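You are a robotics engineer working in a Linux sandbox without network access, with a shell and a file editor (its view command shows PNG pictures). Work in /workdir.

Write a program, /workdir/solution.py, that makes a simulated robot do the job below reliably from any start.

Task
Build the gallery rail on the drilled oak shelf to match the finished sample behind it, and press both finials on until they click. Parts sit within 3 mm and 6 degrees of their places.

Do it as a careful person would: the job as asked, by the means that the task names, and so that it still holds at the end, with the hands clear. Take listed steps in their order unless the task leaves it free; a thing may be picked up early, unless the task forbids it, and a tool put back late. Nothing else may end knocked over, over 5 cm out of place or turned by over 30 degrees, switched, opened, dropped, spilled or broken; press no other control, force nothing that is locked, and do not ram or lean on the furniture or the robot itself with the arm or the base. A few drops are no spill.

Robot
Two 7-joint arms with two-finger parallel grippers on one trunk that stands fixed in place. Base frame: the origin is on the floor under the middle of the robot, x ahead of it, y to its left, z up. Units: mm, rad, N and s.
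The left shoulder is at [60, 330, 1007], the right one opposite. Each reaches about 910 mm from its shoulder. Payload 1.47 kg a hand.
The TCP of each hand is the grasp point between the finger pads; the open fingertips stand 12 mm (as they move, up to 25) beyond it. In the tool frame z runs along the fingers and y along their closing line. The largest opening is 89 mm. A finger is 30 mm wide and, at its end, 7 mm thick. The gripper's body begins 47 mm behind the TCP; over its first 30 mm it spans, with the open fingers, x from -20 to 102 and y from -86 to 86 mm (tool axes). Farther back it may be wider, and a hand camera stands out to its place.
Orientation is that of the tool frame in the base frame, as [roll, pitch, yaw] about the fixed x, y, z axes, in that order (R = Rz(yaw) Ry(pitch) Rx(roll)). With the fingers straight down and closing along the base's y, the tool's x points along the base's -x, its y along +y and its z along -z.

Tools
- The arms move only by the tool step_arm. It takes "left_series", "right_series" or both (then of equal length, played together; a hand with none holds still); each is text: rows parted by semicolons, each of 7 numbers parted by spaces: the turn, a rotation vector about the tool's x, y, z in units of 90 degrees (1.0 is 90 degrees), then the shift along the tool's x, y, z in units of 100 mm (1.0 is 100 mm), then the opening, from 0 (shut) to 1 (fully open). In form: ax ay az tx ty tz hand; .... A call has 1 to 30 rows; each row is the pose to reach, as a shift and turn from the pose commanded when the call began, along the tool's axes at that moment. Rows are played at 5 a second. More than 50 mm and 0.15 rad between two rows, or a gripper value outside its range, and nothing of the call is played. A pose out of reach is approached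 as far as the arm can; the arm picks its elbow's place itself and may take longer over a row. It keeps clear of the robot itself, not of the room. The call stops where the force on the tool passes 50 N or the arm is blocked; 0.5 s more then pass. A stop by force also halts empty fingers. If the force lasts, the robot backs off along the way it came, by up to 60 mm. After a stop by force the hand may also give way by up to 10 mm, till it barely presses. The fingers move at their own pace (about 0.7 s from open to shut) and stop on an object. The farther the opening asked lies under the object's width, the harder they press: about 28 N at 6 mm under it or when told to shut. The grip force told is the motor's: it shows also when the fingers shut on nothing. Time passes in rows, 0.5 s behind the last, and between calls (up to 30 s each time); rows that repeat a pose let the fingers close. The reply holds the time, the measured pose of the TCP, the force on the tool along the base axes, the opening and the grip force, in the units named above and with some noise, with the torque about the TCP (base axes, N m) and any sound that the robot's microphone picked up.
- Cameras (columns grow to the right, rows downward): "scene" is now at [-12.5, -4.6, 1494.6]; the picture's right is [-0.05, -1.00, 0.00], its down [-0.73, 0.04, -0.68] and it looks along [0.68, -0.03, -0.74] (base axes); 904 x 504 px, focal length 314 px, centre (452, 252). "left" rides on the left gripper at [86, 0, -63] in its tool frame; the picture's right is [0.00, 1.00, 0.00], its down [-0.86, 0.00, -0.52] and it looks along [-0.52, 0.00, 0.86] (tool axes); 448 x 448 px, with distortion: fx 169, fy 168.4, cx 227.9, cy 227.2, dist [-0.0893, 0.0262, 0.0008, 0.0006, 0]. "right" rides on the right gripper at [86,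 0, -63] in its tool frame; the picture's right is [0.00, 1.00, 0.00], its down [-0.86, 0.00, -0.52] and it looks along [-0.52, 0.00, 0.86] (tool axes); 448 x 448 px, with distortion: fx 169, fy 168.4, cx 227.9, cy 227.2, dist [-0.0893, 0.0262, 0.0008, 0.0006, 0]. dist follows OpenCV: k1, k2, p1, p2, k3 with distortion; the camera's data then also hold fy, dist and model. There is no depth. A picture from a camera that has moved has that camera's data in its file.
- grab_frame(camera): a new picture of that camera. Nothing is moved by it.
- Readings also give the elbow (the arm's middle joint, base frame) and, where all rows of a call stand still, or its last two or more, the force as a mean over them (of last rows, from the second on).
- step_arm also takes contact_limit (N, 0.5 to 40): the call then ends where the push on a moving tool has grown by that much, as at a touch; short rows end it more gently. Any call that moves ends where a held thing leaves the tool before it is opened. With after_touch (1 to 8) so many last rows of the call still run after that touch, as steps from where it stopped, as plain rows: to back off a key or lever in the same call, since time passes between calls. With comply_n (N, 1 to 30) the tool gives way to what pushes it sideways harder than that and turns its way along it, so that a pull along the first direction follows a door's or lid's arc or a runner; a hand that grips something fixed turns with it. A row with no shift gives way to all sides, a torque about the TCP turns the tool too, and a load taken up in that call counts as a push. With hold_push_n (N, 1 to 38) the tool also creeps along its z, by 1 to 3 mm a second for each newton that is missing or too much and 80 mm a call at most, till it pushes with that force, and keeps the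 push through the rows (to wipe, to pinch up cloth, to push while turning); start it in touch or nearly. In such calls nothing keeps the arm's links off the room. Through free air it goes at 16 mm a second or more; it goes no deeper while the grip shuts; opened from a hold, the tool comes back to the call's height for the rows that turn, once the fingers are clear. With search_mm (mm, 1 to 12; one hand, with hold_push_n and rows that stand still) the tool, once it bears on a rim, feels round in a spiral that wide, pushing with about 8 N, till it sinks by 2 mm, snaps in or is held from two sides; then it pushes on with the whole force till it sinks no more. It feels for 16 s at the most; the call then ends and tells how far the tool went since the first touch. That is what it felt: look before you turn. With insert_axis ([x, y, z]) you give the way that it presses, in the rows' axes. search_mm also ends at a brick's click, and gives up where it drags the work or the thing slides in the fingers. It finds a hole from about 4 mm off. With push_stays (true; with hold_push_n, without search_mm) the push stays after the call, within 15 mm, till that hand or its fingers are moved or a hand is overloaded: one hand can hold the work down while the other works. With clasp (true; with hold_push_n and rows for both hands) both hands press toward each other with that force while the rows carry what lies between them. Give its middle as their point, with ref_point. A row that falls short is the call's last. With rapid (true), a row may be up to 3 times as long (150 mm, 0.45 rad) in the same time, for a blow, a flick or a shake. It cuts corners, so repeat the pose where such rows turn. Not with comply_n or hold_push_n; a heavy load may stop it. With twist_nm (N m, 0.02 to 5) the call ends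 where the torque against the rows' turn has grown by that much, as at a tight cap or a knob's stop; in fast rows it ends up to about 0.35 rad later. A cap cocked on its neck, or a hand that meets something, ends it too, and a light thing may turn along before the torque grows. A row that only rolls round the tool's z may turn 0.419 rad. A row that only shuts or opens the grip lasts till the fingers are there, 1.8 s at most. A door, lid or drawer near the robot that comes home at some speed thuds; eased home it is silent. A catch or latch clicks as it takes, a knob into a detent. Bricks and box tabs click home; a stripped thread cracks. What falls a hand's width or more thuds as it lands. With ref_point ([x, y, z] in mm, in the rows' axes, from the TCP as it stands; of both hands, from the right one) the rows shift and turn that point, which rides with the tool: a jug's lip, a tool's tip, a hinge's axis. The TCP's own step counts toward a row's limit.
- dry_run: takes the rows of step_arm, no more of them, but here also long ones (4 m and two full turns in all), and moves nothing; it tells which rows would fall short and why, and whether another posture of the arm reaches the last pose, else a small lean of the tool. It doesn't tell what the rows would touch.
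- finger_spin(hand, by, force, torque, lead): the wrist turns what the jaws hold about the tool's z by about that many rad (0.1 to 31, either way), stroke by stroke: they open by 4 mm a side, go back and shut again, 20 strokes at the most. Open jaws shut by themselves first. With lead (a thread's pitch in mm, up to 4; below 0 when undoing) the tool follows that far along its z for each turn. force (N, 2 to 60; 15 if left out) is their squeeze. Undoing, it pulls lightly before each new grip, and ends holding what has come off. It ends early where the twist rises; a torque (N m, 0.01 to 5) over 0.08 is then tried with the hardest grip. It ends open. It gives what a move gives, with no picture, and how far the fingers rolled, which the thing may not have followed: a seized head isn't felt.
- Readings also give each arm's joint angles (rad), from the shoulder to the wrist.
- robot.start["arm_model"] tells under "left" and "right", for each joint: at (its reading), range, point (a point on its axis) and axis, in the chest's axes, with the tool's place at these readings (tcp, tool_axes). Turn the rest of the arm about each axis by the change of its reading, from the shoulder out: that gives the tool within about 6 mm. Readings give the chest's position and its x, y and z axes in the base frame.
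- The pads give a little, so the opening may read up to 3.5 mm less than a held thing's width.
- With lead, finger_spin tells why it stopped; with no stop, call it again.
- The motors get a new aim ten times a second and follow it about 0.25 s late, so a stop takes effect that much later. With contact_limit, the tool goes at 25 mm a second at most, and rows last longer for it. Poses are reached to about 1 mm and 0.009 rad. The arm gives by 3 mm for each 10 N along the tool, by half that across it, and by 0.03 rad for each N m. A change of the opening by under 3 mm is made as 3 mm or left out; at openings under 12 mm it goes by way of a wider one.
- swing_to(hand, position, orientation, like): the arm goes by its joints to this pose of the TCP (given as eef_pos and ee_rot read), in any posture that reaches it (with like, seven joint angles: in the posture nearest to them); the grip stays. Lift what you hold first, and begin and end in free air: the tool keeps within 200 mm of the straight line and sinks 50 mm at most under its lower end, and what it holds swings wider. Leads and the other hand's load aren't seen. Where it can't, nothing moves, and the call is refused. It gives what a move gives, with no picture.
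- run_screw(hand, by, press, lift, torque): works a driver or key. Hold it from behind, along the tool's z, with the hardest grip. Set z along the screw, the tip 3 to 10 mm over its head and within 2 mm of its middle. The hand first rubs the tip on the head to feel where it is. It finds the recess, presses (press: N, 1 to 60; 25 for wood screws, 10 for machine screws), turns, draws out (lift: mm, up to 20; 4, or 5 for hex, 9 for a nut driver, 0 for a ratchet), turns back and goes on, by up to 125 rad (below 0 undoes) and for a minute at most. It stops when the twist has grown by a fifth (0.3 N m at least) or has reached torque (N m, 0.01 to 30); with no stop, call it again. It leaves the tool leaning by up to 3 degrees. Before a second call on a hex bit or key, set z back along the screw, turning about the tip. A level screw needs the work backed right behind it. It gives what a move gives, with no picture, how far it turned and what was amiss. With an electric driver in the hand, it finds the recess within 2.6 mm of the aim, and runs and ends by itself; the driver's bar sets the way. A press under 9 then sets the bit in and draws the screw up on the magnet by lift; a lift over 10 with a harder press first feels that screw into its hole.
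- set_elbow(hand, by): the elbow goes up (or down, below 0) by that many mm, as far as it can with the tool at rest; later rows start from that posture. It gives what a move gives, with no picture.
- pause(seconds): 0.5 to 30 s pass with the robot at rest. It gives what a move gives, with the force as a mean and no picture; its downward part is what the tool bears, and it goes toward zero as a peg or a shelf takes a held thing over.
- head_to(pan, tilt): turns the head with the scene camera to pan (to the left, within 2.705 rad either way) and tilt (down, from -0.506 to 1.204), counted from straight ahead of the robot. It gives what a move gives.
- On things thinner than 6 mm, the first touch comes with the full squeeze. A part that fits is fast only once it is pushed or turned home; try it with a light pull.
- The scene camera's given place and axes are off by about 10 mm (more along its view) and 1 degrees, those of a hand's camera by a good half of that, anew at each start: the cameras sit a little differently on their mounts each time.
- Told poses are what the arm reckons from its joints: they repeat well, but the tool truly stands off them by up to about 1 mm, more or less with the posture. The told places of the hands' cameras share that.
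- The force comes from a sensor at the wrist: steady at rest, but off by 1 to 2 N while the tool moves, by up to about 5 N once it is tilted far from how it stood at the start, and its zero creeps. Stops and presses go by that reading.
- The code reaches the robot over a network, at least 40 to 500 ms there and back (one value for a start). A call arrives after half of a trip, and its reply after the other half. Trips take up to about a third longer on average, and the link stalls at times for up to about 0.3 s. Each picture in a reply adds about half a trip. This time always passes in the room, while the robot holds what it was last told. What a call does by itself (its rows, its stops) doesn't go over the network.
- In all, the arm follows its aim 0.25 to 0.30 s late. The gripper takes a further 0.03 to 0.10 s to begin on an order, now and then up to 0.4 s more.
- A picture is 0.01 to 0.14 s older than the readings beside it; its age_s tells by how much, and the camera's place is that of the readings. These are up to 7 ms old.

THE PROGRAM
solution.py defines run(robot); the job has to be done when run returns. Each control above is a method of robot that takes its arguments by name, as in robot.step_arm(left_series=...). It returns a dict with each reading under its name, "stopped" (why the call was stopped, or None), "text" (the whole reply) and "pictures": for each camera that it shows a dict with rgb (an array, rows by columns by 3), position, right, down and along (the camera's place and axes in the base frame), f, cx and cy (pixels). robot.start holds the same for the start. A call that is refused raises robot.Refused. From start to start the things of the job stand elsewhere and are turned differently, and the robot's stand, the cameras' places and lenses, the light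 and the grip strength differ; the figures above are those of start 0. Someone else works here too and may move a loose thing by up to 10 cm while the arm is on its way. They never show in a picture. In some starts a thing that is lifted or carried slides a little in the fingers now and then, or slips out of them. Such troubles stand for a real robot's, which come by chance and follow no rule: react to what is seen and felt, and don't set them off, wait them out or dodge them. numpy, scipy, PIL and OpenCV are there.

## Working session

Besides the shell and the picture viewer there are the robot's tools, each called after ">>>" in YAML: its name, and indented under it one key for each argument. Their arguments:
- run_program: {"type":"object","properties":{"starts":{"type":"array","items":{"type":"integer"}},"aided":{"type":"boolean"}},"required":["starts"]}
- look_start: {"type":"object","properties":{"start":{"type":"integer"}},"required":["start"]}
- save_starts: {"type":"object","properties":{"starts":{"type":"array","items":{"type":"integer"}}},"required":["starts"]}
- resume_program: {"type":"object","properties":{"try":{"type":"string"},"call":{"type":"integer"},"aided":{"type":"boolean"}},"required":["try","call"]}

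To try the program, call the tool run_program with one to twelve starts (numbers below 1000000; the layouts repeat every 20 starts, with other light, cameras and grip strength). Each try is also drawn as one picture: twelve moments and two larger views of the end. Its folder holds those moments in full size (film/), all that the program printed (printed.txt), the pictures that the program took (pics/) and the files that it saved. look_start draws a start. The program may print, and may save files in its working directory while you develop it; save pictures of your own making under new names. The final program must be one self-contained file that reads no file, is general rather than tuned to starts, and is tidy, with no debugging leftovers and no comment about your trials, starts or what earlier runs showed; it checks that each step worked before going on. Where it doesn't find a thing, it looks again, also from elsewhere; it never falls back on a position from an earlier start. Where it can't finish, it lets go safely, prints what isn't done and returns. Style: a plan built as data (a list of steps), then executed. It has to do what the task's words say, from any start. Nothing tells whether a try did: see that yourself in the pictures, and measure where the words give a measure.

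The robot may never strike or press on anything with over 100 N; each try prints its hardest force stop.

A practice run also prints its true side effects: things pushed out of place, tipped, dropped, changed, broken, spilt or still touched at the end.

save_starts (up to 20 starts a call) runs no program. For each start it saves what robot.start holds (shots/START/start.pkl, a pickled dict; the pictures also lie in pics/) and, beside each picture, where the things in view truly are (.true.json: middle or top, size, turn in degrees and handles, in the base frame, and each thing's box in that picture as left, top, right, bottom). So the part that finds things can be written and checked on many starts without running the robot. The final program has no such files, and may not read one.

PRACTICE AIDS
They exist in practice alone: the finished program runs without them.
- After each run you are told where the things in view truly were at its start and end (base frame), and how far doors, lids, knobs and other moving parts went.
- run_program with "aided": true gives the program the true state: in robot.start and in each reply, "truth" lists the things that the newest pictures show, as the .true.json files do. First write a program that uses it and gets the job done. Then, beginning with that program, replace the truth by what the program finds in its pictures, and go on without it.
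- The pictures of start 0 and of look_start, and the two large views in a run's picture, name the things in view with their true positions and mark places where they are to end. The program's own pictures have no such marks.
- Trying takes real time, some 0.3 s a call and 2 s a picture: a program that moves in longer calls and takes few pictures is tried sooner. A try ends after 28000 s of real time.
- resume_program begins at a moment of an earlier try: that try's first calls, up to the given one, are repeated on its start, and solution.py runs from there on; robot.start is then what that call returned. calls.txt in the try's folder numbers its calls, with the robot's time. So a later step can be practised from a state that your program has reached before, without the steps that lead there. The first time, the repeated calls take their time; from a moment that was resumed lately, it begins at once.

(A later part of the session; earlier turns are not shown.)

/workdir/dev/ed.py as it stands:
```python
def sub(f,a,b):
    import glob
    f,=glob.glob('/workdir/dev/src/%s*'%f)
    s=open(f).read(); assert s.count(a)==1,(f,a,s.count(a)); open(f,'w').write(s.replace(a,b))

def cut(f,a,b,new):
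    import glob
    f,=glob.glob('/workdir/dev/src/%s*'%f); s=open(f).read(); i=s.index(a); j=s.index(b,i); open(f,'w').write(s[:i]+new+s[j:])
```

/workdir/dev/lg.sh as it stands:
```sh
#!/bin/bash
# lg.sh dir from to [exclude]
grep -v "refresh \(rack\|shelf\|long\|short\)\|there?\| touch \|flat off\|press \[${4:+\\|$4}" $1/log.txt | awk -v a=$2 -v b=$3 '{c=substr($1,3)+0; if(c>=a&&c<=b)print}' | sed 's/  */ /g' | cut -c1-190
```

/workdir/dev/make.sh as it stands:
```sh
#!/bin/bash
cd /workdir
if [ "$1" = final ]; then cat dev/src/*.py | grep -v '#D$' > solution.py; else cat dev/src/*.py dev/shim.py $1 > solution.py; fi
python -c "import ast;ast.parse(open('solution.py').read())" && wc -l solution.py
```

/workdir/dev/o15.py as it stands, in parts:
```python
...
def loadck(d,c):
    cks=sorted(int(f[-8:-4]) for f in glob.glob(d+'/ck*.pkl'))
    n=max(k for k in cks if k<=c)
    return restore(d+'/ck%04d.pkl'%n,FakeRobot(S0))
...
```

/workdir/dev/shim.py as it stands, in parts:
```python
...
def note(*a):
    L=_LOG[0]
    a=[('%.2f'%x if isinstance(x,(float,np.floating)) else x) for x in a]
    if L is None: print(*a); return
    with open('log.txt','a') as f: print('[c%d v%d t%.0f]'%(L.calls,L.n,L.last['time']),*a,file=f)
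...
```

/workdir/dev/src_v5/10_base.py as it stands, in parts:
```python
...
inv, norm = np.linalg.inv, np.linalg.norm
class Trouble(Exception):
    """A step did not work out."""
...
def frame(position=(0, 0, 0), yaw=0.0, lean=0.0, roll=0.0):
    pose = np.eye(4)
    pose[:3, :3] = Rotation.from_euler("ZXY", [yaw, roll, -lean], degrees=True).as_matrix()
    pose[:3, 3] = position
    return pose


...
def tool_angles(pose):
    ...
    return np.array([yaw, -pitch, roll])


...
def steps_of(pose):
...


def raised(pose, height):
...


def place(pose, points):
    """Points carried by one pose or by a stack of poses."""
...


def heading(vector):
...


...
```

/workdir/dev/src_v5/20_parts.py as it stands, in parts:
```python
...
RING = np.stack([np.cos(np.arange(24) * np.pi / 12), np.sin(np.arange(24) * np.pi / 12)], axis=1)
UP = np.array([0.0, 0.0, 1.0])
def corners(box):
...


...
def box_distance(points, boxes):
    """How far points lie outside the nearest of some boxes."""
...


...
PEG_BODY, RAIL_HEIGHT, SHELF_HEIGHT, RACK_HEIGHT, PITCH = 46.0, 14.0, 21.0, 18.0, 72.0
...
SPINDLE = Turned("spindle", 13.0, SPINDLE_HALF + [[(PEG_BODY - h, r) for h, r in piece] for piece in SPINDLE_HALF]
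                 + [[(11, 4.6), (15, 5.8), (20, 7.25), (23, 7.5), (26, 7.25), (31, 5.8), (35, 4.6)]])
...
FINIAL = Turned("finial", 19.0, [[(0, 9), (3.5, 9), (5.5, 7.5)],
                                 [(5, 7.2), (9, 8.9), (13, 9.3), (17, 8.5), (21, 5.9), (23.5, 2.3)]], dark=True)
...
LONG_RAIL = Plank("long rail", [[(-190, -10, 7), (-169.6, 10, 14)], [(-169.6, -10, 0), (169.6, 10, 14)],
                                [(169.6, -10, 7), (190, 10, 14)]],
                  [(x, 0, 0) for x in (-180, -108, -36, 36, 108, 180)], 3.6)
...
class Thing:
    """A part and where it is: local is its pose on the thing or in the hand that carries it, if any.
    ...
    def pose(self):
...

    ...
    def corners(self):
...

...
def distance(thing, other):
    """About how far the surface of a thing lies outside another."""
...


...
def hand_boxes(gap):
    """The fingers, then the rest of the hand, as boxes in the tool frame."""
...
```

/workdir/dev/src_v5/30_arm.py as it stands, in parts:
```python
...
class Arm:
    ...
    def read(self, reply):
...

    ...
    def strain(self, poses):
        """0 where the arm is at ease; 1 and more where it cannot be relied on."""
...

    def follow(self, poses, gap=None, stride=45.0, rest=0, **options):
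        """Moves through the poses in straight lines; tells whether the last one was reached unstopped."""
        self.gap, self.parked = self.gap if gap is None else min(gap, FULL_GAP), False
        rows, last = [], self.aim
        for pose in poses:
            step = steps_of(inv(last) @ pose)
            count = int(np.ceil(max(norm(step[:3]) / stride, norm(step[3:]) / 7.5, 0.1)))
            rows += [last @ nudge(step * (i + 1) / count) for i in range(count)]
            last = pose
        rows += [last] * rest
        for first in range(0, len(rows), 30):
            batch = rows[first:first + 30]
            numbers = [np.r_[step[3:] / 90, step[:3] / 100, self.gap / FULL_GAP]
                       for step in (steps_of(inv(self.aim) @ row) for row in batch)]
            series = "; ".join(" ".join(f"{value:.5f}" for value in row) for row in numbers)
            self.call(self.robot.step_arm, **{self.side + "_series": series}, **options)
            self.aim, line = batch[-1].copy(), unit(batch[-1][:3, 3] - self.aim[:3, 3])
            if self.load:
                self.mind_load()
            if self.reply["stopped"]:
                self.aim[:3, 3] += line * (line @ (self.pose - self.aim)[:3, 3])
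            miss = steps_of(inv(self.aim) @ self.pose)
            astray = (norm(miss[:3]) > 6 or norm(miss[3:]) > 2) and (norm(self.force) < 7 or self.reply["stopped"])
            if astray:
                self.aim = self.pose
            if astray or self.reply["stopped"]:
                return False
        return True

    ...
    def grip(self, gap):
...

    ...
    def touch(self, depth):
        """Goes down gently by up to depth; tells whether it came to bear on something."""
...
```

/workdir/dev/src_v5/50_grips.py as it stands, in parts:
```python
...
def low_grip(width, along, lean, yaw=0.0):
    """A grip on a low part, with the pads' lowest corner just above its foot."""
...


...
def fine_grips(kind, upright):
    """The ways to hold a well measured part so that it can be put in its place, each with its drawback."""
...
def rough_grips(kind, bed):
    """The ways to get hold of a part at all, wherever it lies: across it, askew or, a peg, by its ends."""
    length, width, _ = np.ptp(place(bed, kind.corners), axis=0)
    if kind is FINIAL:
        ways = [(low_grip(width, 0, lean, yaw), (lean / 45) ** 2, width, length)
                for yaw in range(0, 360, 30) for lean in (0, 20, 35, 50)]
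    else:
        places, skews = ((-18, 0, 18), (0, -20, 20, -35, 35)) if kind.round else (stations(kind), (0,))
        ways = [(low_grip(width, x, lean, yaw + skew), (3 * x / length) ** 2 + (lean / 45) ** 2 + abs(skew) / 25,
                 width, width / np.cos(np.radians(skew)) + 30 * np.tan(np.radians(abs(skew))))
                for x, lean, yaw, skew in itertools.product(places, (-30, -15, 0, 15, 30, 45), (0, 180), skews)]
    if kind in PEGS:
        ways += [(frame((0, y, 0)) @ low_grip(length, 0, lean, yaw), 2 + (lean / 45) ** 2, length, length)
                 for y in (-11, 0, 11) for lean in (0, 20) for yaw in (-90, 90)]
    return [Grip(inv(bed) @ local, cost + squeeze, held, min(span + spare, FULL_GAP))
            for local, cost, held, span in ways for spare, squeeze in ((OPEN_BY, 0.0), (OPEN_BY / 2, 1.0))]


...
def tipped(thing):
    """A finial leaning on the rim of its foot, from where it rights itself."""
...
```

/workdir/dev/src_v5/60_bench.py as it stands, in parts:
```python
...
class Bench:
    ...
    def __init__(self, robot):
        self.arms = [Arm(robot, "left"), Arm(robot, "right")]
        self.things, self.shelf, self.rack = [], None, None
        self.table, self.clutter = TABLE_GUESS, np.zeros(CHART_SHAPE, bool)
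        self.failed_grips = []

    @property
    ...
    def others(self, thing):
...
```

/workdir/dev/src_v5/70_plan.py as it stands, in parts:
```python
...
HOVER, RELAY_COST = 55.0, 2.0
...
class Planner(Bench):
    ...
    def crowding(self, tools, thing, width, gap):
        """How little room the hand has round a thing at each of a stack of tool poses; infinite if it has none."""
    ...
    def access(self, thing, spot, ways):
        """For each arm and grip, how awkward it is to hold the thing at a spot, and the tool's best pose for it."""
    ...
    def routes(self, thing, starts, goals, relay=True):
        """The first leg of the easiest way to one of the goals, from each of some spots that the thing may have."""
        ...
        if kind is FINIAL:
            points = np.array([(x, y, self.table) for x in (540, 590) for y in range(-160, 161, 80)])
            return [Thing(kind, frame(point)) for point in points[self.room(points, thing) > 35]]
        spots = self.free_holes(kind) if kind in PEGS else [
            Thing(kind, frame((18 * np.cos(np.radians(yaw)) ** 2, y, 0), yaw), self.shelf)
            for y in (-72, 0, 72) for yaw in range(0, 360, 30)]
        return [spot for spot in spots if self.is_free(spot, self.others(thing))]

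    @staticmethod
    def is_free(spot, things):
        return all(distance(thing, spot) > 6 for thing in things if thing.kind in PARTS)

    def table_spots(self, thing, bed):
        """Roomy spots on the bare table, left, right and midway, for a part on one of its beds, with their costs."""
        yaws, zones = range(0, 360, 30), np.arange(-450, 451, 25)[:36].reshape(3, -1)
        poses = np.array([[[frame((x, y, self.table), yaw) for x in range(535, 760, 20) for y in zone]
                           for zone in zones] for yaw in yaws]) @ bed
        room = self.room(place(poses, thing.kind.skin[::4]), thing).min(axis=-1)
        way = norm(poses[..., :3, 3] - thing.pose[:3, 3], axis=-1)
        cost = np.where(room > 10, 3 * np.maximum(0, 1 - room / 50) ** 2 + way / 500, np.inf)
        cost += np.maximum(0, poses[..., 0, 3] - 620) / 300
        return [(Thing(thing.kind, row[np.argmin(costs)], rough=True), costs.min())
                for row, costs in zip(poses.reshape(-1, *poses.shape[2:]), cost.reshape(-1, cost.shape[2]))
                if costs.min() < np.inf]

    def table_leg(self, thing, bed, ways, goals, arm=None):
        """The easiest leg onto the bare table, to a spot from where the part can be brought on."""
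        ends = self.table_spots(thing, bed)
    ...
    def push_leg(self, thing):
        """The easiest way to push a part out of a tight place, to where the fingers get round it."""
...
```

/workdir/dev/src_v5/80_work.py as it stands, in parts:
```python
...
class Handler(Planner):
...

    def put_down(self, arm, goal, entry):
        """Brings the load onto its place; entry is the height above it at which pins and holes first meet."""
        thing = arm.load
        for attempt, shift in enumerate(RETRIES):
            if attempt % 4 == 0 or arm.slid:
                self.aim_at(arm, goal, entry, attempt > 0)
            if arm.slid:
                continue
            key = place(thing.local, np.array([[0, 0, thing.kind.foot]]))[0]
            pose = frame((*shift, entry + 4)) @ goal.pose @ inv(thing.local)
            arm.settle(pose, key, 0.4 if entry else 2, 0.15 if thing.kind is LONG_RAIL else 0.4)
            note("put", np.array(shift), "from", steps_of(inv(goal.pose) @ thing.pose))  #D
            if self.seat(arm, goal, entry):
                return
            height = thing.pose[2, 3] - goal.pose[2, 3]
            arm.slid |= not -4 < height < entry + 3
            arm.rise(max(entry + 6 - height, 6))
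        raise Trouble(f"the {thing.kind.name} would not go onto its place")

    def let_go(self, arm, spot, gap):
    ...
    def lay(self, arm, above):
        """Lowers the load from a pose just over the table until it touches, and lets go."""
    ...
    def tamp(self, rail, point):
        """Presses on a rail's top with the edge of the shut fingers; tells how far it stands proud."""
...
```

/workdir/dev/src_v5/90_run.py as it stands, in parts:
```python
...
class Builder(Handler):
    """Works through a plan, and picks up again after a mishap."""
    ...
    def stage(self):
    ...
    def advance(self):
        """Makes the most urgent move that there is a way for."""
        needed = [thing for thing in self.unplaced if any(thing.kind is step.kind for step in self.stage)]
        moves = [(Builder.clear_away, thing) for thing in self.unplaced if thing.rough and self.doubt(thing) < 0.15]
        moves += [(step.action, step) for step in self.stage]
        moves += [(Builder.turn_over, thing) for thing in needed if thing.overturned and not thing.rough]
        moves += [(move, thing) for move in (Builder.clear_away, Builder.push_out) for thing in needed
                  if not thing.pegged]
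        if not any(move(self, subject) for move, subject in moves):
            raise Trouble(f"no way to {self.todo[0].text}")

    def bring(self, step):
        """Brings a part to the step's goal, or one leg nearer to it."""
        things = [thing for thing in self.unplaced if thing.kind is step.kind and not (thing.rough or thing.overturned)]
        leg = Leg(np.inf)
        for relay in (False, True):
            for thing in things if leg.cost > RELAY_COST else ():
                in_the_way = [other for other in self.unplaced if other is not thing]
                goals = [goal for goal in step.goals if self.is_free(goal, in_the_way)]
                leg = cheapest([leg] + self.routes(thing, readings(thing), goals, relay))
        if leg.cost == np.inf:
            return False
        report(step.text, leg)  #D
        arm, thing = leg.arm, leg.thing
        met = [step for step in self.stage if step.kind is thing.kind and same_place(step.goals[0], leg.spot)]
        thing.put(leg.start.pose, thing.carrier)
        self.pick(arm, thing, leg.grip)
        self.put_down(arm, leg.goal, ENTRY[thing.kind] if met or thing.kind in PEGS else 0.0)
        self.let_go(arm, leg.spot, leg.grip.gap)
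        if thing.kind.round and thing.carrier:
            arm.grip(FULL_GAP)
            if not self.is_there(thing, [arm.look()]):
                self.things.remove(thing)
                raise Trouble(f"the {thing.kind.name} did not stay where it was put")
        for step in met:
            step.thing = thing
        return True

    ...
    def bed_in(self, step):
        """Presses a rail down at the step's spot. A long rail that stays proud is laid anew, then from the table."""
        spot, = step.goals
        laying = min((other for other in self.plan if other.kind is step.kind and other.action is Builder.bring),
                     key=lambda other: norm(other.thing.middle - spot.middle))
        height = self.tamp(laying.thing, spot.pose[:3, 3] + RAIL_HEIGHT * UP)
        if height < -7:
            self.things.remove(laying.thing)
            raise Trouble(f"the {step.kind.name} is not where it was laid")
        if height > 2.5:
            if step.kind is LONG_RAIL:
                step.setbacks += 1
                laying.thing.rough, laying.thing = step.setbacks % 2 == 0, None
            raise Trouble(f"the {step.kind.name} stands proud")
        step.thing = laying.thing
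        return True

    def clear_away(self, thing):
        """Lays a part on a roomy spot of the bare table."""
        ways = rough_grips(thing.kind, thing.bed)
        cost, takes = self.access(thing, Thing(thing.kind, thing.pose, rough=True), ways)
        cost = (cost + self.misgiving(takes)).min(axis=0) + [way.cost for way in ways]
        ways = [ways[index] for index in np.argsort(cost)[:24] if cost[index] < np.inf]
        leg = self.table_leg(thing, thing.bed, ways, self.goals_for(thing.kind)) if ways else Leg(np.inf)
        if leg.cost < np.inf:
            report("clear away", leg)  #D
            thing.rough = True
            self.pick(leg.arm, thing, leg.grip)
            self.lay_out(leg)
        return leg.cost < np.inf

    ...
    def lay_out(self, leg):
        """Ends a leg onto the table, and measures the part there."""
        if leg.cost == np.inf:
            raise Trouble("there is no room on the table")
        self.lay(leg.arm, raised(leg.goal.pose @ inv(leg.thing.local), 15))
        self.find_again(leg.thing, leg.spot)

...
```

```bash
cd /workdir; cat > /tmp/e.py <<'EOF'
exec(open('dev/ed.py').read())
sub('30','''            miss = steps_of(inv(self.aim) @ self.pose)
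            astray = (norm(miss[:3]) > 6 or norm(miss[3:]) > 2) and (norm(self.force) < 7 or self.reply["stopped"])
''','''            miss = steps_of(inv(self.aim) @ self.pose)
            push = 0 if self.reply["stopped"] else max(0, norm(self.force) - 2)
            astray = norm(miss[:3]) > 6 + 1.5 * push or norm(miss[3:]) > 2 + 0.3 * push
''')
sub('80','''    def put_down(self, arm, goal, entry):''','''    @staticmethod
    def ease_in(arm, goal):
        """Shifts a long rail that hangs by its shoulder on one lap toward its low end, or else the other way."""
        rail = arm.load
        downhill = -np.sign(rail.pose[2, 0]) * rail.pose[:3, 0]
        for shift in (1.4, -2.4):
            if rail.pose[2, 3] > goal.pose[2, 3] + 1.5:
                arm.follow([frame(shift * downhill + 2.5 * UP) @ arm.aim], rest=1)
                arm.touch(9)
                note("eased", shift, steps_of(inv(goal.pose) @ rail.pose), arm.force - arm.zero)  #D

    def put_down(self, arm, goal, entry):''')
sub('90','''        self.let_go(arm, leg.spot, leg.grip.gap)
''','''        if met and thing.kind is LONG_RAIL:
            self.ease_in(arm, leg.goal)
        self.let_go(arm, leg.spot, leg.grip.gap)
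''')
cut('90','''        height = self.tamp(laying.thing''','''    def clear_away''','''        rail = laying.thing
        height = self.tamp(rail, spot.pose[:3, 3] + RAIL_HEIGHT * UP)
        if height < -7:
            self.things.remove(rail)
            raise Trouble(f"the {step.kind.name} is not where it was laid")
        if height > 2.5:
            if step.kind is LONG_RAIL:
                laying.setbacks += 1
                rail.rough = laying.setbacks % 2 == 0
                for other in self.plan:
                    other.thing = None if other.thing is rail else other.thing
            raise Trouble(f"the {step.kind.name} stands proud")
        step.thing = rail
        return True

''')
EOF
cat dev/ed.py; python /tmp/e.py; sed -n '/def bed_in/,/def push_out/p' dev/src/90_run.py; cat dev/o15.py; cat dev/t_res.py; ls runs/033_start204/ck* runs/033_start207/ck* | tr '\n' ' '
```

```text
def sub(f,a,b):
    import glob
    f,=glob.glob('/workdir/dev/src/%s*'%f)
    s=open(f).read(); assert s.count(a)==1,(f,a,s.count(a)); open(f,'w').write(s.replace(a,b))

def cut(f,a,b,new):
    import glob
    f,=glob.glob('/workdir/dev/src/%s*'%f); s=open(f).read(); i=s.index(a); j=s.index(b,i); open(f,'w').write(s[:i]+new+s[j:])
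    def bed_in(self, step):
        """Presses a rail down at the step's spot. A long rail that stays proud is laid anew, then from the table."""
        spot, = step.goals
        laying = min((other for other in self.plan if other.kind is step.kind and other.action is Builder.bring),
                     key=lambda other: norm(other.thing.middle - spot.middle))
        rail = laying.thing
        height = self.tamp(rail, spot.pose[:3, 3] + RAIL_HEIGHT * UP)
        if height < -7:
            self.things.remove(rail)
            raise Trouble(f"the {step.kind.name} is not where it was laid")
        if height > 2.5:
            if step.kind is LONG_RAIL:
                laying.setbacks += 1
                rail.rough = laying.setbacks % 2 == 0
                for other in self.plan:
                    other.thing = None if other.thing is rail else other.thing
            raise Trouble(f"the {step.kind.name} stands proud")
        step.thing = rail
        return True

    def clear_away(self, thing):
        """Lays a part on a roomy spot of the bare table."""
        ways = rough_grips(thing.kind, thing.bed)
        cost, takes = self.access(thing, Thing(thing.kind, thing.pose, rough=True), ways)
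        cost = (cost + self.misgiving(takes)).min(axis=0) + [way.cost for way in ways]
        ways = [ways[index] for index in np.argsort(cost)[:24] if cost[index] < np.inf]
        leg = self.table_leg(thing, thing.bed, ways, self.goals_for(thing.kind)) if ways else Leg(np.inf)
        if leg.cost < np.inf:
            report("clear away", leg)  #D
            thing.rough = True
            self.pick(leg.arm, thing, leg.grip)
            self.lay_out(leg)
        return leg.cost < np.inf

    def push_out(self, thing):
exec(open('/workdir/dev/off.py').read())
import re,os
def loadck(d,c):
    cks=sorted(int(f[-8:-4]) for f in glob.glob(d+'/ck*.pkl'))
    n=max(k for k in cks if k<=c)
    return restore(d+'/ck%04d.pkl'%n,FakeRobot(S0))
def rawview(b,d,n):
    r=pickle.load(open(d+'/v%03d.pkl'%n,'rb')); side=list(r['pictures'])[0]
    a=[x for x in b.arms if x.side==side][0]; a.read(r['state']); return View(a,r['pictures'][side])
def fit_local(thing,views,others,spread,pivot,reach):
    global find_edges
    fe=find_edges
    def fe2(view,th,pose,o,span):
        m=fe(view,th,pose,o,span)
        if m is None: return m
        k=norm(place(pose,m.points)-pivot[:3,3],axis=1)<reach
        return Marks(m.view,*[x[k] for x in m[1:]])
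    find_edges=fe2
    try: return fit(thing,views,others,spread,pivot)
    finally: find_edges=fe
if __name__=='__main__':
  for d in sys.argv[1:]:
    L=open(d+'/log.txt').read().split('\n'); goal=None
    for i,l in enumerate(L):
        m=re.match(r'\[c(\d+) v(\d+) t\d+\] (.*)',l)
        if not m: continue
        c,v,t=int(m[1]),int(m[2]),m[3]
        if t.startswith('====='): goal=np.array(t.split('-> [')[1].split(']')[0].split(),float); head=t; seen=False
        if t.startswith('in hand'): seen=True
        if t.startswith('refresh shelf') and seen:
            seen=False
            b=loadck(d,c); V=rawview(b,d,v-1); V0=rawview(b,d,v-2); sh=b.shelf
            piv=frame((*goal[:2],sh.pose[2,3]+(0 if 'stand' in head else 60))); loc=place(inv(sh.pose),piv[None,:3,3])
            puts=[]
            for l2 in L[i:]:
                if '=====' in l2: break
                if '] put' in l2: puts.append(l2)
            O=b.others(sh)
            base,_=fit(sh,[V],O,RESTING); p0=place(base,loc)[0]
            out=[]
            for name,(p,s) in dict(six=fit(sh,[V],O,np.array([10,10,1,.3,.3,10]),piv),near=fit_local(sh,[V],O,RESTING,piv,130),look6=fit(sh,[V0],O,np.array([10,10,1,.3,.3,10]),piv),looknear=fit_local(sh,[V0],O,RESTING,piv,130)).items():
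                out.append('%s %s %.2f'%(name,(place(p,loc)[0]-p0),s))
            to=np.array(puts[-1].split(' to [')[1].split(']')[0].split(),float)[:3] if puts else np.zeros(3)
            print(c,head[6:22],V.arm.side[0],'%3.0f'%tool_angles(V.tool)[1],len(puts),'to',to,' | '.join(out))

def run(robot):
    robot = _Log(robot)
    builder = restore(CK, robot)
    for s in builder.plan: s.__dict__.setdefault("setbacks",0)
    try:
        builder.build(builder.plan)
        for arm in builder.arms:
            arm.park(builder.floor)
    except Trouble as trouble:
        print(f"Gave up: {trouble}.")
    finally:
        robot.dump()
    for step in builder.todo:
        print(f"Not done: {step.text}.")
MISHAPS=3
runs/033_start204/ck0060.pkl runs/033_start204/ck0086.pkl runs/033_start204/ck0125.pkl runs/033_start204/ck0153.pkl runs/033_start204/ck0197.pkl runs/033_start204/ck0223.pkl runs/033_start204/ck0251.pkl runs/033_start204/ck0275.pkl runs/033_start204/ck0304.pkl runs/033_start204/ck0335.pkl runs/033_start204/ck0374.pkl runs/033_start204/ck0398.pkl runs/033_start204/ck0422.pkl runs/033_start204/ck0446.pkl runs/033_start204/ck0470.pkl runs/033_start204/ck0494.pkl runs/033_start204/ck0518.pkl runs/033_start204/ck0542.pkl runs/033_start204/ck0566.pkl runs/033_start204/ck0590.pkl runs/033_start204/ck0614.pkl runs/033_start204/ck0638.pkl runs/033_start204/ck0662.pkl runs/033_start204/ck0686.pkl runs/033_start207/ck0064.pkl runs/033_start207/ck0092.pkl runs/033_start207/ck0121.pkl runs/033_start207/ck0150.pkl runs/033_start207/ck0177.pkl runs/033_start207/ck0202.pkl runs/033_start207/ck0230.pkl runs/033_start207/ck0256.pkl runs/033_start207/ck0291.pkl runs/033_start207/ck0332.pkl runs/033_start207/ck0358.pkl runs/033_start207/ck0376.pkl runs/033_start207/ck0402.pkl runs/033_start207/ck0424.pkl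 runs/033_start207/ck0442.pkl runs/033_start207/ck0463.pkl runs/033_start207/ck0491.pkl runs/033_start207/ck0505.pkl runs/033_start207/ck0518.pkl runs/033_start207/ck0540.pkl runs/033_start207/ck0552.pkl runs/033_start207/ck0584.pkl runs/033_start207/ck0603.pkl runs/033_start207/ck0623.pkl runs/033_start207/ck0641.pkl runs/033_start207/ck0659.pkl runs/033_start207/ck0677.pkl runs/033_start207/ck0695.pkl runs/033_start207/ck0713.pkl runs/033_start207/ck0734.pkl runs/033_start207/ck0752.pkl runs/033_start207/ck0770.pkl runs/033_start207/ck0788.pkl runs/033_start207/ck0806.pkl runs/033_start207/ck0824.pkl runs/033_start207/ck0842.pkl runs/033_start207/ck0860.pkl runs/033_start207/ck0879.pkl runs/033_start207/ck0897.pkl runs/033_start207/ck0915.pkl runs/033_start207/ck0933.pkl runs/033_start207/ck0951.pkl runs/033_start207/ck0969.pkl runs/033_start207/ck0988.pkl runs/033_start207/ck1007.pkl runs/033_start207/ck1025.pkl runs/033_start207/ck1044.pkl runs/033_start207/ck1062.pkl runs/033_start207/ck1080.pkl runs/033_start207/ck1098.pkl runs/033_start207/ck1117.pkl runs/033_start207/ck1135.pkl runs/033_start207/ck1153.pkl runs/033_start207/ck1171.pkl runs/033_start207/ck1192.pkl runs/033_start207/ck1210.pkl runs/033_start207/ck1228.pkl runs/033_start207/ck1246.pkl runs/033_start207/ck1264.pkl runs/033_start207/ck1282.pkl runs/033_start207/ck1300.pkl runs/033_start207/ck1318.pkl runs/033_start207/ck1336.pkl runs/033_start207/ck1354.pkl runs/033_start207/ck1372.pkl runs/033_start207/ck1390.pkl runs/033_start207/ck1408.pkl runs/033_start207/ck1426.pkl runs/033_start207/ck1444.pkl runs/033_start207/ck1462.pkl 
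```

```bash
cd /workdir; dev/lg.sh runs/033_start204 290 420 | head -70
```

```text
[c298 v67 t589] put [0. 0.] from [ 0.25 0.28 14.4 0.03 0.02 -0.07]
[c300 v67 t595] put at [ 0.31 0.16 0. 0.03 0.02 -0.07] 12.80
[c304 v68 t600] ===== stand a spindle 0.24 left [724.07 321.41 780.9 ] [60.02 20. 0. ] grip [-4.28 -7.42 56.53] 29.00 -> [805.28 119.91 783.77] [-20. 19.95 -0.01]
[c311 v69 t614] gripped 12.80 [0. 0.4 0.2] [ 0.47 0.35 -0.12 -0.04 -0.12 0.04]
[c314 v70 t619] in hand [-0.21 0.28 -0.26 0.26 0.18 0.09] 0.73 at [770.14 167.19 784.49]
[c327 v71 t639] put [0. 0.] from [ 0.02 -0.19 13.78 -0.04 0.04 -0.23]
[c331 v71 t647] put at [ 0.35 0.28 0.1 0.06 -0.02 -0.23] 12.80
[c335 v72 t654] ===== stand a post 0.00 left [724.43 357.34 787.9 ] [-0.08 12. 0. ] grip [-5.22 -0. 48.54] 36.00 -> [683.54 120.08 790.88] [-20. 11.95 -0.01]
[c343 v73 t670] gripped 19.70 [0.4 0.4 0. ] [-0.55 0.04 0.23 0.11 0.09 -0.1 ]
[c346 v74 t676] in hand [-0.31 0.27 -0.33 0.05 -0.59 0.02] 0.95 at [635.39 120.14 791.2 ]
[c355 v75 t690] put [0. 0.] from [ 0.3 0.12 14. -0.05 0.14 0.01]
[c357 v75 t694] put at [0.17 0.32 9.39 0.08 0.25 0.04] 19.70
[c359 v75 t696] put [2. 0.] from [ 2.22 0.4 13.9 -0.05 0.14 0.01]
[c361 v75 t700] put at [2.57 0.42 9.9 0.08 0.14 0.04] 19.70
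[c363 v75 t702] put [-1. 1.73] from [-1.69 0.93 13.49 -0.05 0.25 0.01]
[c365 v75 t706] put at [-0.37 0.44 9.21 -0.1 0.02 -0. ] 19.70
[c370 v75 t715] put at [-0.75 0.08 -0.01 0.08 0.2 0.04] 19.70
[c374 v76 t720] TROUBLE no way to stand a spindle
[c398 v85 t764] refresh finial [-0.16 0.03 -0.11 -0. 0. 4.5 ] 0.96
[c398 v85 t764] refresh finial [-0.34 0.1 -0.6 0.01 0. 7.51] 0.99
[c398 v85 t764] refresh spindle [ 0.05 0.1 0.76 -0. 0.01 -0.05] 0.90
[c398 v85 t764] TROUBLE no way to stand a spindle
```

```bash
cd /workdir/dev; ../dev/make.sh >/dev/null; cat off.py; cat > o30.py <<'EOF'
exec(open('/workdir/dev/o15.py').read().split("if __name__")[0])
b=loadck('/workdir/runs/033_start204',398)
for t in b.things:
    if not t.carrier: print(t.kind.name,t.middle,heading(t.pose[:,0]),heading(t.pose[:,2]),t.pose[2,:3],t.rough)
t=[t for t in b.unplaced if t.kind is SPINDLE][0]
for up,ways in (('fine',fine_grips(SPINDLE,False)),('rough',rough_grips(SPINDLE,t.bed))):
    cost,takes=b.access(t,Thing(SPINDLE,t.pose,rough=True),ways)
    print(up,np.sort(cost,axis=None)[:8])
    tools=t.pose@np.array([w.local for w in ways])
    print(' strain',np.sort(b.arms[1].strain(tools))[:5], (b.arms[1].strain(tools)<1.5).sum())
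print(b.push_leg(t).cost)
EOF
python o30.py; ls ../runs/033_start204 | grep -v "^ck\|^v"; ls ../runs/033_start204/pics | tail -5
```

```text
import sys,glob,pickle,time
sys.path.insert(0,'/workdir/dev')
src=''.join(open(f).read() for f in sorted(glob.glob('/workdir/dev/src/*.py')))
exec(compile(src+open('/workdir/dev/shim.py').read(),'core','exec'))
from PIL import Image, ImageDraw
np.set_printoptions(precision=2,suppress=True,linewidth=170)
class FakeRobot:
    def __init__(s,start): s.start=start
S0=pickle.load(open('/workdir/shots/0/start.pkl','rb'))
class Run:
    def __init__(s,d):
        s.d=d; s.arms={}; s.raw={}
        for f in sorted(glob.glob(d+'/v*.pkl')):
            r=pickle.load(open(f,'rb')); n=int(f[-7:-4]); s.raw[n]=r
            side=list(r['pictures'])[0]
            if side!='scene' and side not in s.arms:
                st=dict(r['state']); st['pictures']=r['pictures']; st['arm_model']=S0['arm_model']
                s.arms[side]=Arm(FakeRobot(st),side)
    def side(s,n): return list(s.raw[n]['pictures'])[0]
    def view(s,n):
        r=s.raw[n]; a=s.arms[s.side(n)]; a.read(r['state']); return View(a,r['pictures'][a.side])
    def truth(s,n=0):
        T=s.raw[n]['truth']; return T['things'] if isinstance(T,dict) else T
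def draw(view,things,others=(),scale=2,crop=None,span=2):
    im=Image.fromarray(np.clip(view.rgb*1.4,0,255).astype(np.uint8))
    l,t=0,0
    if crop is not None:
        l,t=int(crop[0]),int(crop[1]); im=im.crop(tuple(int(c) for c in crop))
    im=im.resize((im.width*scale,im.height*scale),Image.BICUBIC); D=ImageDraw.Draw(im)
    for th in things:
        m=find_edges(view,th,th.pose,[o for o in others if o is not th],span)
        if m is None: continue
        for p,n,o,c in zip(m.pixels,m.normals,m.offsets,m.clear):
            q=(p-[l,t]+0.5)*scale; D.ellipse([q[0]-.8,q[1]-.8,q[0]+.8,q[1]+.8],fill=(0,255,255) if c else (255,0,0))
            if c and scale>3:
                q=(p+n*o-[l,t]+0.5)*scale; D.point([q[0],q[1]],fill=(255,255,0))
    return im
def sheet(ims,cols,out='/workdir/dev/v.png'):
    w=max(i.width for i in ims); h=max(i.height for i in ims)
    W=Image.new('RGB',(w*min(cols,len(ims)),h*((len(ims)+cols-1)//cols)))
    for i,im in enumerate(ims): W.paste(im,((i%cols)*w,(i//cols)*h))
    W.save(out)
def calib(r,ns):
    t=r.truth()[0]; V=[r.view(n) for n in ns]
    sh=Thing(SHELF,frame((*t['centre'][:2],761),t['yaw']+90))
    sh.local,share=fit(sh,V,[],np.array([10,10,10,.2,.2,5]),spans=(14,8,4,2,2),mount_spread=np.array([8,8,15,1,1,1]))
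    return sh
def around(v,p,w):
    c=v.pixels(np.array([p]))[0]; return (c[0]-w,c[1]-w,c[0]+w,c[1]+w)
RESTING = np.array([10, 10, 0.05, 0.01, 0.01, 10])
shelf [745.22 -60.03 751.37] 0.10640093694599334 16.78253904471502 [-0. -0.  1.] False
rack [700.54 285.41 748.89] 0.01999729377594034 -113.83034208542287 [0. 0. 1.] False
long rail [ 586.7  -122.56  746.99] 74.18265722959917 -116.93210015093315 [ 0. -0.  1.] False
short rail [ 726.99 -436.06  746.99] 4.932834766418922 -172.45210277937244 [0. 0. 1.] False
short rail [ 707.24 -354.82  746.94] -4.575310511526415 -170.96994294489548 [0. 0. 1.] False
finial [ 559.29 -400.96  752.15] 100.48433346110953 47.98804778470538 [-0.  0.  1.] False
finial [ 556.55 -356.81  752.48] -36.92473533093649 -128.12267126664966 [0. 0. 1.] False
spindle [ 733.15 -329.72  748.56] -169.615377362242 -160.13903556505332 [-1. -0.  0.] False
fine [inf inf inf inf]
 strain [0.15 0.38] 2
rough [inf inf inf inf inf inf inf inf]
 strain [0. 0. 0. 0. 0.] 192
inf
calls.txt
film
film.png
log.txt
moves.pkl
pics
printed.txt
solution.py
740_right.png
742_right.json
742_right.png
744_right.json
744_right.png
```

```bash
cd /workdir/dev; cat > o30.py <<'EOF'
exec(open('/workdir/dev/o15.py').read().split("if __name__")[0])
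b=loadck('/workdir/runs/033_start204',398)
t=[t for t in b.unplaced if t.kind is SPINDLE][0]
print(b.table, t.pose, t.bed)
ways=rough_grips(SPINDLE,t.bed)
for w in ways[-24:]:
    T=(t.pose@w.local)[None]
    hand=place(T,np.vstack([corners(box) for box in (*hand_boxes(w.gap)[:8], *hand_boxes(w.width))]))
    out=[]
    for o in b.others(t):
        d=box_distance(place(inv(T[0]),place(o.pose,o.kind.skin)),hand_boxes(w.gap)).min()
        if d<8: out.append((o.kind.name,round(d,1)))
    print(T[0,:3,3],tool_angles(T[0]),w.gap,'%.2f'%b.arms[1].strain(T)[0],'%.2f'%b.arms[1].strain(raised(T,HOVER))[0],'%.1f %.1f'%(hand[0,:128,2].min()-b.table,hand[0,128:,2].min()-b.table),out,b.crowding(T,t,w.width,w.gap))
EOF
python o30.py
```

```text
739.8705045557844 [[  -0.      0.34   -0.94  754.78]
 [  -0.     -0.94   -0.34 -321.91]
 [  -1.     -0.      0.    748.55]
 [   0.      0.      0.      1.  ]] [[  0.    0.    1.  -23. ]
 [  0.    1.    0.    0. ]
 [ -1.    0.    0.    7.5]
 [  0.    0.    0.    1. ]]
[ 729.42 -319.37  762.64] [109.86   0.     0.01] 82.0 0.00 0.00 3.2 69.8 [('post', np.float64(-0.3)), ('short rail', np.float64(-2.5))] [inf]
[ 729.42 -319.37  762.64] [109.86   0.     0.01] 74.0 0.00 0.00 3.2 69.8 [('post', np.float64(-0.3)), ('short rail', np.float64(-2.1))] [inf]
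[ 729.42 -319.38  762.64] [-70.14  -0.    -0.01] 82.0 0.00 0.00 3.2 69.8 [('short rail', np.float64(-2.5))] [inf]
[ 729.42 -319.38  762.64] [-70.14  -0.    -0.01] 74.0 0.00 0.00 3.2 69.8 [('short rail', np.float64(-2.1))] [inf]
[ 731.36 -324.75  766.59] [109.86  20.     0.01] 82.0 0.07 0.16 3.2 61.3 [('short rail', np.float64(-2.5))] [inf]
[ 731.36 -324.75  766.59] [109.86  20.     0.01] 74.0 0.07 0.16 3.2 61.3 [('short rail', np.float64(-2.1))] [inf]
[ 727.48 -314.    766.59] [-70.14  20.    -0.01] 82.0 0.00 0.00 3.2 61.3 [('post', np.float64(-4.6)), ('short rail', np.float64(1.6))] [inf]
[ 727.48 -314.    766.59] [-70.14  20.    -0.01] 74.0 0.00 0.00 3.2 61.3 [('post', np.float64(-4.6)), ('short rail', np.float64(0.1))] [inf]
[ 733.15 -329.72  762.64] [109.86   0.     0.01] 82.0 0.00 0.00 3.2 69.8 [('post', np.float64(-0.3)), ('short rail', np.float64(-2.5))] [inf]
[ 733.15 -329.72  762.64] [109.86   0.     0.01] 74.0 0.00 0.00 3.2 69.8 [('post', np.float64(-0.3)), ('short rail', np.float64(-2.1))] [inf]
[ 733.15 -329.72  762.64] [-70.14  -0.    -0.01] 82.0 0.00 0.00 3.2 69.8 [('short rail', np.float64(-2.5))] [inf]
[ 733.15 -329.72  762.64] [-70.14  -0.    -0.01] 74.0 0.00 0.00 3.2 69.8 [('short rail', np.float64(-2.1))] [inf]
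[ 735.1  -335.09  766.59] [109.86  20.     0.01] 82.0 0.26 0.41 3.2 61.3 [('short rail', np.float64(-0.9))] [inf]
[ 735.1  -335.09  766.59] [109.86  20.     0.01] 74.0 0.26 0.41 3.2 61.3 [('short rail', np.float64(-2.1))] [inf]
[ 731.21 -324.35  766.59] [-70.14  20.    -0.01] 82.0 0.00 0.00 3.2 61.3 [('post', np.float64(4.2)), ('short rail', np.float64(-1.6))] [inf]
[ 731.21 -324.35  766.59] [-70.14  20.    -0.01] 74.0 0.00 0.00 3.2 61.3 [('post', np.float64(4.2)), ('short rail', np.float64(-2.1))] [inf]
[ 736.89 -340.06  762.64] [109.86   0.     0.01] 82.0 0.00 0.00 3.2 69.8 [('post', np.float64(-0.3)), ('short rail', np.float64(-2.2))] [inf]
[ 736.89 -340.06  762.64] [109.86   0.     0.01] 74.0 0.00 0.00 3.2 69.8 [('post', np.float64(-0.3)), ('short rail', np.float64(-2.1))] [inf]
[ 736.89 -340.07  762.64] [-70.14  -0.    -0.01] 82.0 0.00 0.00 3.2 69.8 [('short rail', np.float64(-2.2))] [inf]
[ 736.89 -340.07  762.64] [-70.14  -0.    -0.01] 74.0 0.00 0.00 3.2 69.8 [('short rail', np.float64(-2.1))] [inf]
[ 738.83 -345.44  766.59] [109.86  20.     0.01] 82.0 0.58 0.79 3.2 61.3 [('short rail', np.float64(-2.2))] [inf]
[ 738.83 -345.44  766.59] [109.86  20.     0.01] 74.0 0.58 0.79 3.2 61.3 [('short rail', np.float64(-1.9))] [inf]
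[ 734.95 -334.69  766.59] [-70.14  20.    -0.01] 82.0 0.00 0.00 3.2 61.3 [('short rail', np.float64(-2.5))] [inf]
[ 734.95 -334.69  766.59] [-70.14  20.    -0.01] 74.0 0.00 0.00 3.2 61.3 [('short rail', np.float64(-2.1))] [inf]
```

```bash
cd /workdir; dev/lg.sh runs/033_start207 540 680 "   fit\|gripped" | head -50; cd dev; cat > o30.py <<'EOF'
exec(open('/workdir/dev/o15.py').read().split("if __name__")[0])
b=loadck('/workdir/runs/033_start207',659)
for t in b.things:
    if not t.carrier: print(t.kind.name,t.middle,heading(t.pose[:,0]),heading(t.pose[:,2]),t.pose[2,:3],t.rough)
print([s.text for s in b.stage])
for t in [t for t in b.unplaced if t.kind is FINIAL]:
    stops=b.stops(t); print('stops',[s.pose[:2,3] for s in stops])
    goals=b.stage[0].goals
    print('onward',[l.cost for l in b.routes(t,stops,goals,False)])
    ways=fine_grips(FINIAL,t.upright)
    print('take',b.access(t,t,ways)[0].T)
    print('route',b.routes(t,[t],goals,True)[0].cost)
    for s in stops: print(b.access(t,tipped(s),ways)[0].T)
EOF
python o30.py
```

```text
[c550 v101 t947] extra {'heard': 'snap'}
[c552 v101 t950] ===== set a finial on its post 3.00 right [ 576.95 -235.85 750.27] [151.72 -7.97 -0. ] grip [-19.06 0. 18.2 ] 35.00 -> [593.37 77.17 754.2 ] [-40. 60. 0.]
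[c554 v102 t959] refresh finial [-0. -0. 0. 0. -0. -0.] 0.00
[c554 v102 t959] TROUBLE the finial is not where it was
[c584 v114 t1010] lead finial 0.72 [ 577.48 -156.84 739.83 19.52 0. ] -> 1.00 [ 576.73 -156.61 749.9 ] [-1. 0. 0.] 
[c584 v114 t1010] FOUND finial [ 576.73 -156.61 749.9 ] None
[c584 v114 t1010] ===== clear away 2.73 right [ 576.73 -156.61 749.9 ] [-6.98 0.03 0.02] grip [-17.8 -0. 11.75] 39.50 -> [ 555. -175. 749.13] [30. -0. 0.]
[c603 v118 t1048] laid 1.00 [ 551.32 -178.12 749.13] [-1. 0. 0.] False
[c603 v118 t1048] ===== clear away 2.67 right [ 551.32 -178.12 749.13] [1.06 0.02 0.01] grip [-17.8 -0. 11.75] 39.50 -> [ 555. -150. 749.13] [30. -0. 0.]
[c623 v122 t1088] laid 1.00 [ 551.53 -151.88 749.13] [-1. 0. 0.] False
[c623 v122 t1088] ===== clear away 2.63 right [ 551.53 -151.88 749.13] [0.04 0.01 0.01] grip [-17.8 -0. 11.75] 39.50 -> [ 555. -150. 749.13] [30. -0. 0.]
[c641 v126 t1124] laid 1.00 [ 550.25 -153.85 749.23] [-1. 0. 0.] False
[c641 v126 t1124] ===== clear away 2.64 right [ 550.25 -153.85 749.23] [-0.81 0.02 0.01] grip [-17.8 -0. 11.75] 39.50 -> [ 555. -150. 749.13] [30. -0. 0.]
[c659 v130 t1161] laid 1.00 [ 551.29 -153.18 749.13] [-1. 0. 0.] False
[c659 v130 t1161] ===== clear away 2.63 right [ 551.29 -153.18 749.13] [-0.29 0.02 0.01] grip [-17.8 -0. 11.75] 39.50 -> [ 555. -150. 749.13] [30. -0. 0.]
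[c677 v134 t1198] laid 1.00 [ 550.9 -153.03 749.13] [-1. 0. 0.] False
[c677 v134 t1198] ===== clear away 2.63 right [ 550.9 -153.03 749.13] [1.21 0.02 0.01] grip [-17.8 -0. 11.75] 39.50 -> [ 555. -150. 749.13] [30. -0. 0.]
shelf [719.07 -47.77 751.33] -5.737158069046443 58.704485896305854 [-0. -0.  1.] False
rack [700.82 335.29 748.94] 0.06265806686334505 58.14622785384763 [-0. -0.  1.] False
finial [ 551.29 -153.18  749.13] 30.85084570921125 29.708164241283107 [-1.  0.  0.] False
['set a finial on its post']
stops [array([ 540., -160.]), array([540., -80.]), array([540.,   0.]), array([540.,  80.]), array([540., 160.]), array([ 590., -160.]), array([590., -80.]), array([590.,   0.]), array([590.,  80.]), array([590., 160.])]
onward [np.float64(0.15453424800289367), np.float64(0.1537864115351824), np.float64(0.17211565751843366), np.float64(0.23229436693224897), np.float64(0.26220655878669824), np.float64(0.17233173809207836), np.float64(0.15619171219020034), np.float64(0.15393824035723264), np.float64(0.16720660348578734), np.float64(0.21002977677377999)]
take [[inf inf]]
route inf
[[0.4  0.59]]
[[0.43 0.52]]
[[0.47 0.47]]
[[0.52 0.43]]
[[0.59 0.4 ]]
[[0.39 0.54]]
[[0.41 0.48]]
[[0.44 0.44]]
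[[0.47 0.41]]
[[0.5  0.39]]
```

```bash
cd /workdir/dev; cat > o30.py <<'EOF'
exec(open('/workdir/dev/o15.py').read().split("if __name__")[0])
b=loadck('/workdir/runs/033_start207',659)
t=[t for t in b.unplaced if t.kind is FINIAL][0]
w,=fine_grips(FINIAL,False)
def why(t,pose,w):
    T=(pose@w.local)[None]
    hand=place(T,np.vstack([corners(box) for box in (*hand_boxes(w.gap)[:8], *hand_boxes(w.width))]))
    out=[]
    for o in b.others(t):
        d=box_distance(place(inv(T[0]),place(o.pose,o.kind.skin)),hand_boxes(w.gap)).min()
        if d<8: out.append((o.kind.name,round(d,1)))
    print(T[0,:3,3],tool_angles(T[0]),w.gap,[('%.2f'%a.strain(T)[0],'%.2f'%a.strain(raised(T,HOVER))[0]) for a in b.arms],'%.1f %.1f'%(hand[0,:128,2].min()-b.table,hand[0,128:,2].min()-b.table),out,b.crowding(T,t,w.width,w.gap))
print(t.pose)
why(t,t.pose,w)
why(t,frame((555,-150,b.table),30)@t.bed,w)
print(frame((555,-150,b.table),30)@t.bed)
EOF
python o30.py
```

```text
[[   0.     -0.5     0.87  541.08]
 [   0.      0.87    0.5  -159.  ]
 [  -1.      0.      0.    749.12]
 [   0.      0.      0.      1.  ]]
[ 556.89 -149.99  768.19] [29.71 -7.97  0.  ] 35.0 [('0.01', '0.06'), ('0.00', '0.00')] 1.4 70.2 [('spindle', np.float64(2.8)), ('long rail', np.float64(-1.4))] [inf]
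[ 560.59 -146.77  768.19] [30. -8.  0.] 35.0 [('0.01', '0.07'), ('0.00', '0.00')] 1.4 70.2 [('spindle', np.float64(3.4)), ('long rail', np.float64(-1.4))] [inf]
[[   0.     -0.5     0.87  544.82]
 [   0.      0.87    0.5  -155.88]
 [  -1.      0.      0.    749.13]
 [   0.      0.      0.      1.  ]]
```

```bash
cd /workdir; cat > /tmp/e.py <<'EOF'
exec(open('dev/ed.py').read())
sub('50','''        ways = [(low_grip(width, 0, lean, yaw), (lean / 45) ** 2, width, length)
                for yaw in range(0, 360, 30) for lean in (0, 20, 35, 50)]
''','''        askew = 2 * (length > width + 1) * abs(RING[::2, 1])
        ways = [(low_grip(width, 0, lean, yaw), (lean / 45) ** 2 + cost, width, length)
                for yaw, cost in zip(range(0, 360, 30), askew) for lean in (0, 20, 35, 50)]
''')
sub('60','''        self.failed_grips = []
''','''        self.failed_grips, self.used_spots = [], []
''')
sub('70','''        cost += np.maximum(0, poses[..., 0, 3] - 620) / 300
''','''        cost += np.maximum(0, poses[..., 0, 3] - 620) / 300
        cost += sum(norm(poses[..., :3, 3] - spot.pose[:3, 3], axis=-1) < 60 for spot in self.used_spots)
''')
sub('90','''        self.lay(leg.arm, raised(leg.goal.pose @ inv(leg.thing.local), 15))
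''','''        self.used_spots.append(leg.spot)
        self.lay(leg.arm, raised(leg.goal.pose @ inv(leg.thing.local), 15))
''')
sub('90','''        moves += [(move, thing) for move in (Builder.clear_away, Builder.push_out) for thing in needed
                  if not thing.pegged]
''','''        moves += [(move, thing) for move in (Builder.clear_away, Builder.push_out) for thing in needed
                  if not thing.pegged]
        moves += [(Builder.clear_away, other) for thing in needed for other in self.unplaced
                  if other is not thing and not other.pegged and distance(other, thing) < 40]
''')
EOF
python /tmp/e.py; awk '/===== lay the long/{p=1} /===== set a finial/{p=0} p' runs/033_start210/log.txt | grep -v " touch \|press" | sed 's/  */ /g' | cut -c1-170 | head -50
```

```text
[c400 v76 t713] ===== lay the long rail 4.96 left [570.07 107.7 749.46] [-93.28 0. -0.01] grip [-36. 0. 27.09] 36.00 -> [705.62 61.17 826.8 ] [82.5 -1.09 -0.15]
[c404 v77 t726] refresh long rail [ 0.19 0.04 -0.69 -0.15 0.01 -0.09] 0.84
[c410 v77 t735] gripped 20.10 [-0.3 0. 0.4] [ 0.16 0.04 0.09 -0.01 0.13 -0.27]
[c414 v78 t745] in hand [-0.27 0.31 0.43 -0.01 0.22 0.34] 0.97 at [645.21 49.15 766.08]
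[c416 v79 t748] refresh shelf [ 0.45 -0.06 0.25 0.22 -0.11 -0.07] 1.00
[c418 v79 t750] put [0. 0.] from [ 0.48 0.56 6.68 0.24 -0.02 -0.01]
[c420 v79 t753] put at [-0.01 0.03 0.7 0.06 0.26 -0.01] 20.10
[c422 v79 t756] ===== lay the long rail 2.39 left [706.07 61.1 826.8 ] [-96.81 -13.67 35.15] grip [ 3.91 -8.36 18.94] 36.00 -> [822.72 50.51 816.61] [-97.58 -15.02 35.15]
[c425 v80 t770] refresh shelf [-0.92 -1.06 -0.46 0.06 0.05 -0.03] 0.98
[c425 v80 t770] refresh long rail [ 0.35 2.05 -0.21 -0.02 0. 0.06] 0.60
[c430 v80 t777] gripped 24.30 [-0.8 0. 1.3] [-0.17 -0.74 -0.33 0.07 -0.05 -0.09]
[c433 v81 t781] in hand [-0.19 -0.66 0.01 0.45 -0.26 0.4 ] 0.58 at [618. 61.61 767.93]
[c433 v81 t781] in hand, slack [-0.18 -0.71 0.02 1.32 -0.29 0.18] 0.59
[c435 v82 t786] refresh shelf [-0.39 0.05 0.42 0.14 0.08 0.04] 1.00
[c442 v82 t795] put [0. 0.] from [ 0.09 -0.13 20.55 -0.18 0.12 0.12]
[c444 v82 t798] put at [-0.11 0.13 16.6 0.07 0.34 0.18] 24.00
[c451 v82 t806] put [2. 0.] from [-0.28 2.07 21.93 -0.07 -0.21 0.11]
[c453 v82 t809] put at [-0.8 2.52 15.87 -0.03 0.26 0.09] 24.00
[c456 v82 t813] put at [-0.89 3.32 15.67 -0.02 0.2 0.09] 24.00
[c459 v82 t817] put at [-1.72 1.96 13.6 0.12 0.34 -0.12] 24.00
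[c462 v82 t821] put at [-0.62 0.71 13.81 0.2 0.24 -0.07] 24.00
[c465 v82 t825] put at [ 1.01 2.44 14. 0.22 0.13 -0.13] 24.00
[c468 v82 t829] put at [ 0.45 2.73 12.5 0.05 0.45 -0.11] 24.00
[c471 v82 t833] put at [ 0.22 1.74 9.44 0.07 -0.36 0.09] 24.00
[c474 v82 t837] put at [ 0.08 3.34 8.94 0.08 -0.48 -0.08] 24.00
[c478 v82 t841] put [-1. 1.73] from [-1.84 -1.25 20.66 -0.06 0.08 -0.01]
[c480 v82 t845] put at [-1.92 -0.58 14.12 0.18 0.35 0.04] 24.00
[c483 v82 t849] put at [-1.87 -0.07 14.01 0.19 0.3 0.04] 24.00
[c486 v82 t853] put at [-2.64 -0.56 13.33 0.23 0.42 0.03] 24.00
[c489 v82 t857] put at [-1.21 -1.05 13.73 0.31 0.26 0.02] 24.00
[c492 v82 t861] put at [-1.03 -0.03 13.37 -0.01 0.15 0.09] 24.00
[c495 v82 t865] put at [-0.81 0.6 13.17 -0.01 0.15 0.09] 24.00
[c498 v82 t869] put at [-1.73 -0.66 13.3 0.22 0.07 0.16] 24.00
[c501 v82 t872] put at [-1.46 0.21 13.07 -0.01 0.15 0.09] 24.00
[c505 v82 t876] put [-1. -1.73] from [ 1.68 -0.66 21.22 -0.25 -0.18 0.09]
[c507 v82 t880] put at [ 2.14 -0.2 16.65 0.08 -0.47 0.03] 24.00
[c510 v83 t884] in hand [ 0.07 -0.95 -0.36 -0.08 -1.27 0.14] 0.33 at [617.55 61.08 769.28]
[c510 v83 t884] in hand, slack [-0.48 0.7 -5.17 -3.01 -7.25 -0.38] 0.38
[c510 v83 t884] TROUBLE the long rail does not sit in the fingers as it should
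[c538 v92 t930] refresh shelf [ 0.87 1.93 -0.68 -0.06 -0.06 0.09] 0.93
[c538 v92 t930] refresh rack [-0.29 0.03 -0.44 0.08 0.12 -0.03] 0.85
[c538 v92 t930] refresh finial [ 0.62 -0.2 -1.25 -0.01 0. -2.88] 0.97
[c538 v92 t930] refresh finial [ 0.06 -0.41 -1.1 -0.01 0. 11.52] 0.95
[c546 v95 t950] fit 0.91 [ -0. 0. 1. 741.99]
[c546 v95 t950] lead long rail 0.99 [611.75 60.82 742.45 83.38 0. ] -> 1.00 [611.26 60.93 749.52] [-0. 0. 1.] 
[c546 v95 t950] FOUND long rail [611.26 60.93 749.52] None
[c546 v95 t950] ===== lay the long rail 4.95 left [611.26 60.93 749.52] [-96.76 0.03 -0. ] grip [-36. 0. 27.09] 36.00 -> [705.61 61.86 826.8 ] [82.53 -1.09 -0.15]
[c548 v96 t960] refresh long rail [ 0.11 -0.39 -0.83 -0.09 0.01 -0.14] 0.83
[c553 v96 t967] gripped 20.10 [-0.3 -0.8 0.6] [-0.13 0.36 0.16 0.09 -0.06 0.1 ]
[c557 v97 t977] in hand [-0.16 0.59 0.53 -0.02 0.47 0.74] 0.96 at [645.11 49.94 764.92]
```

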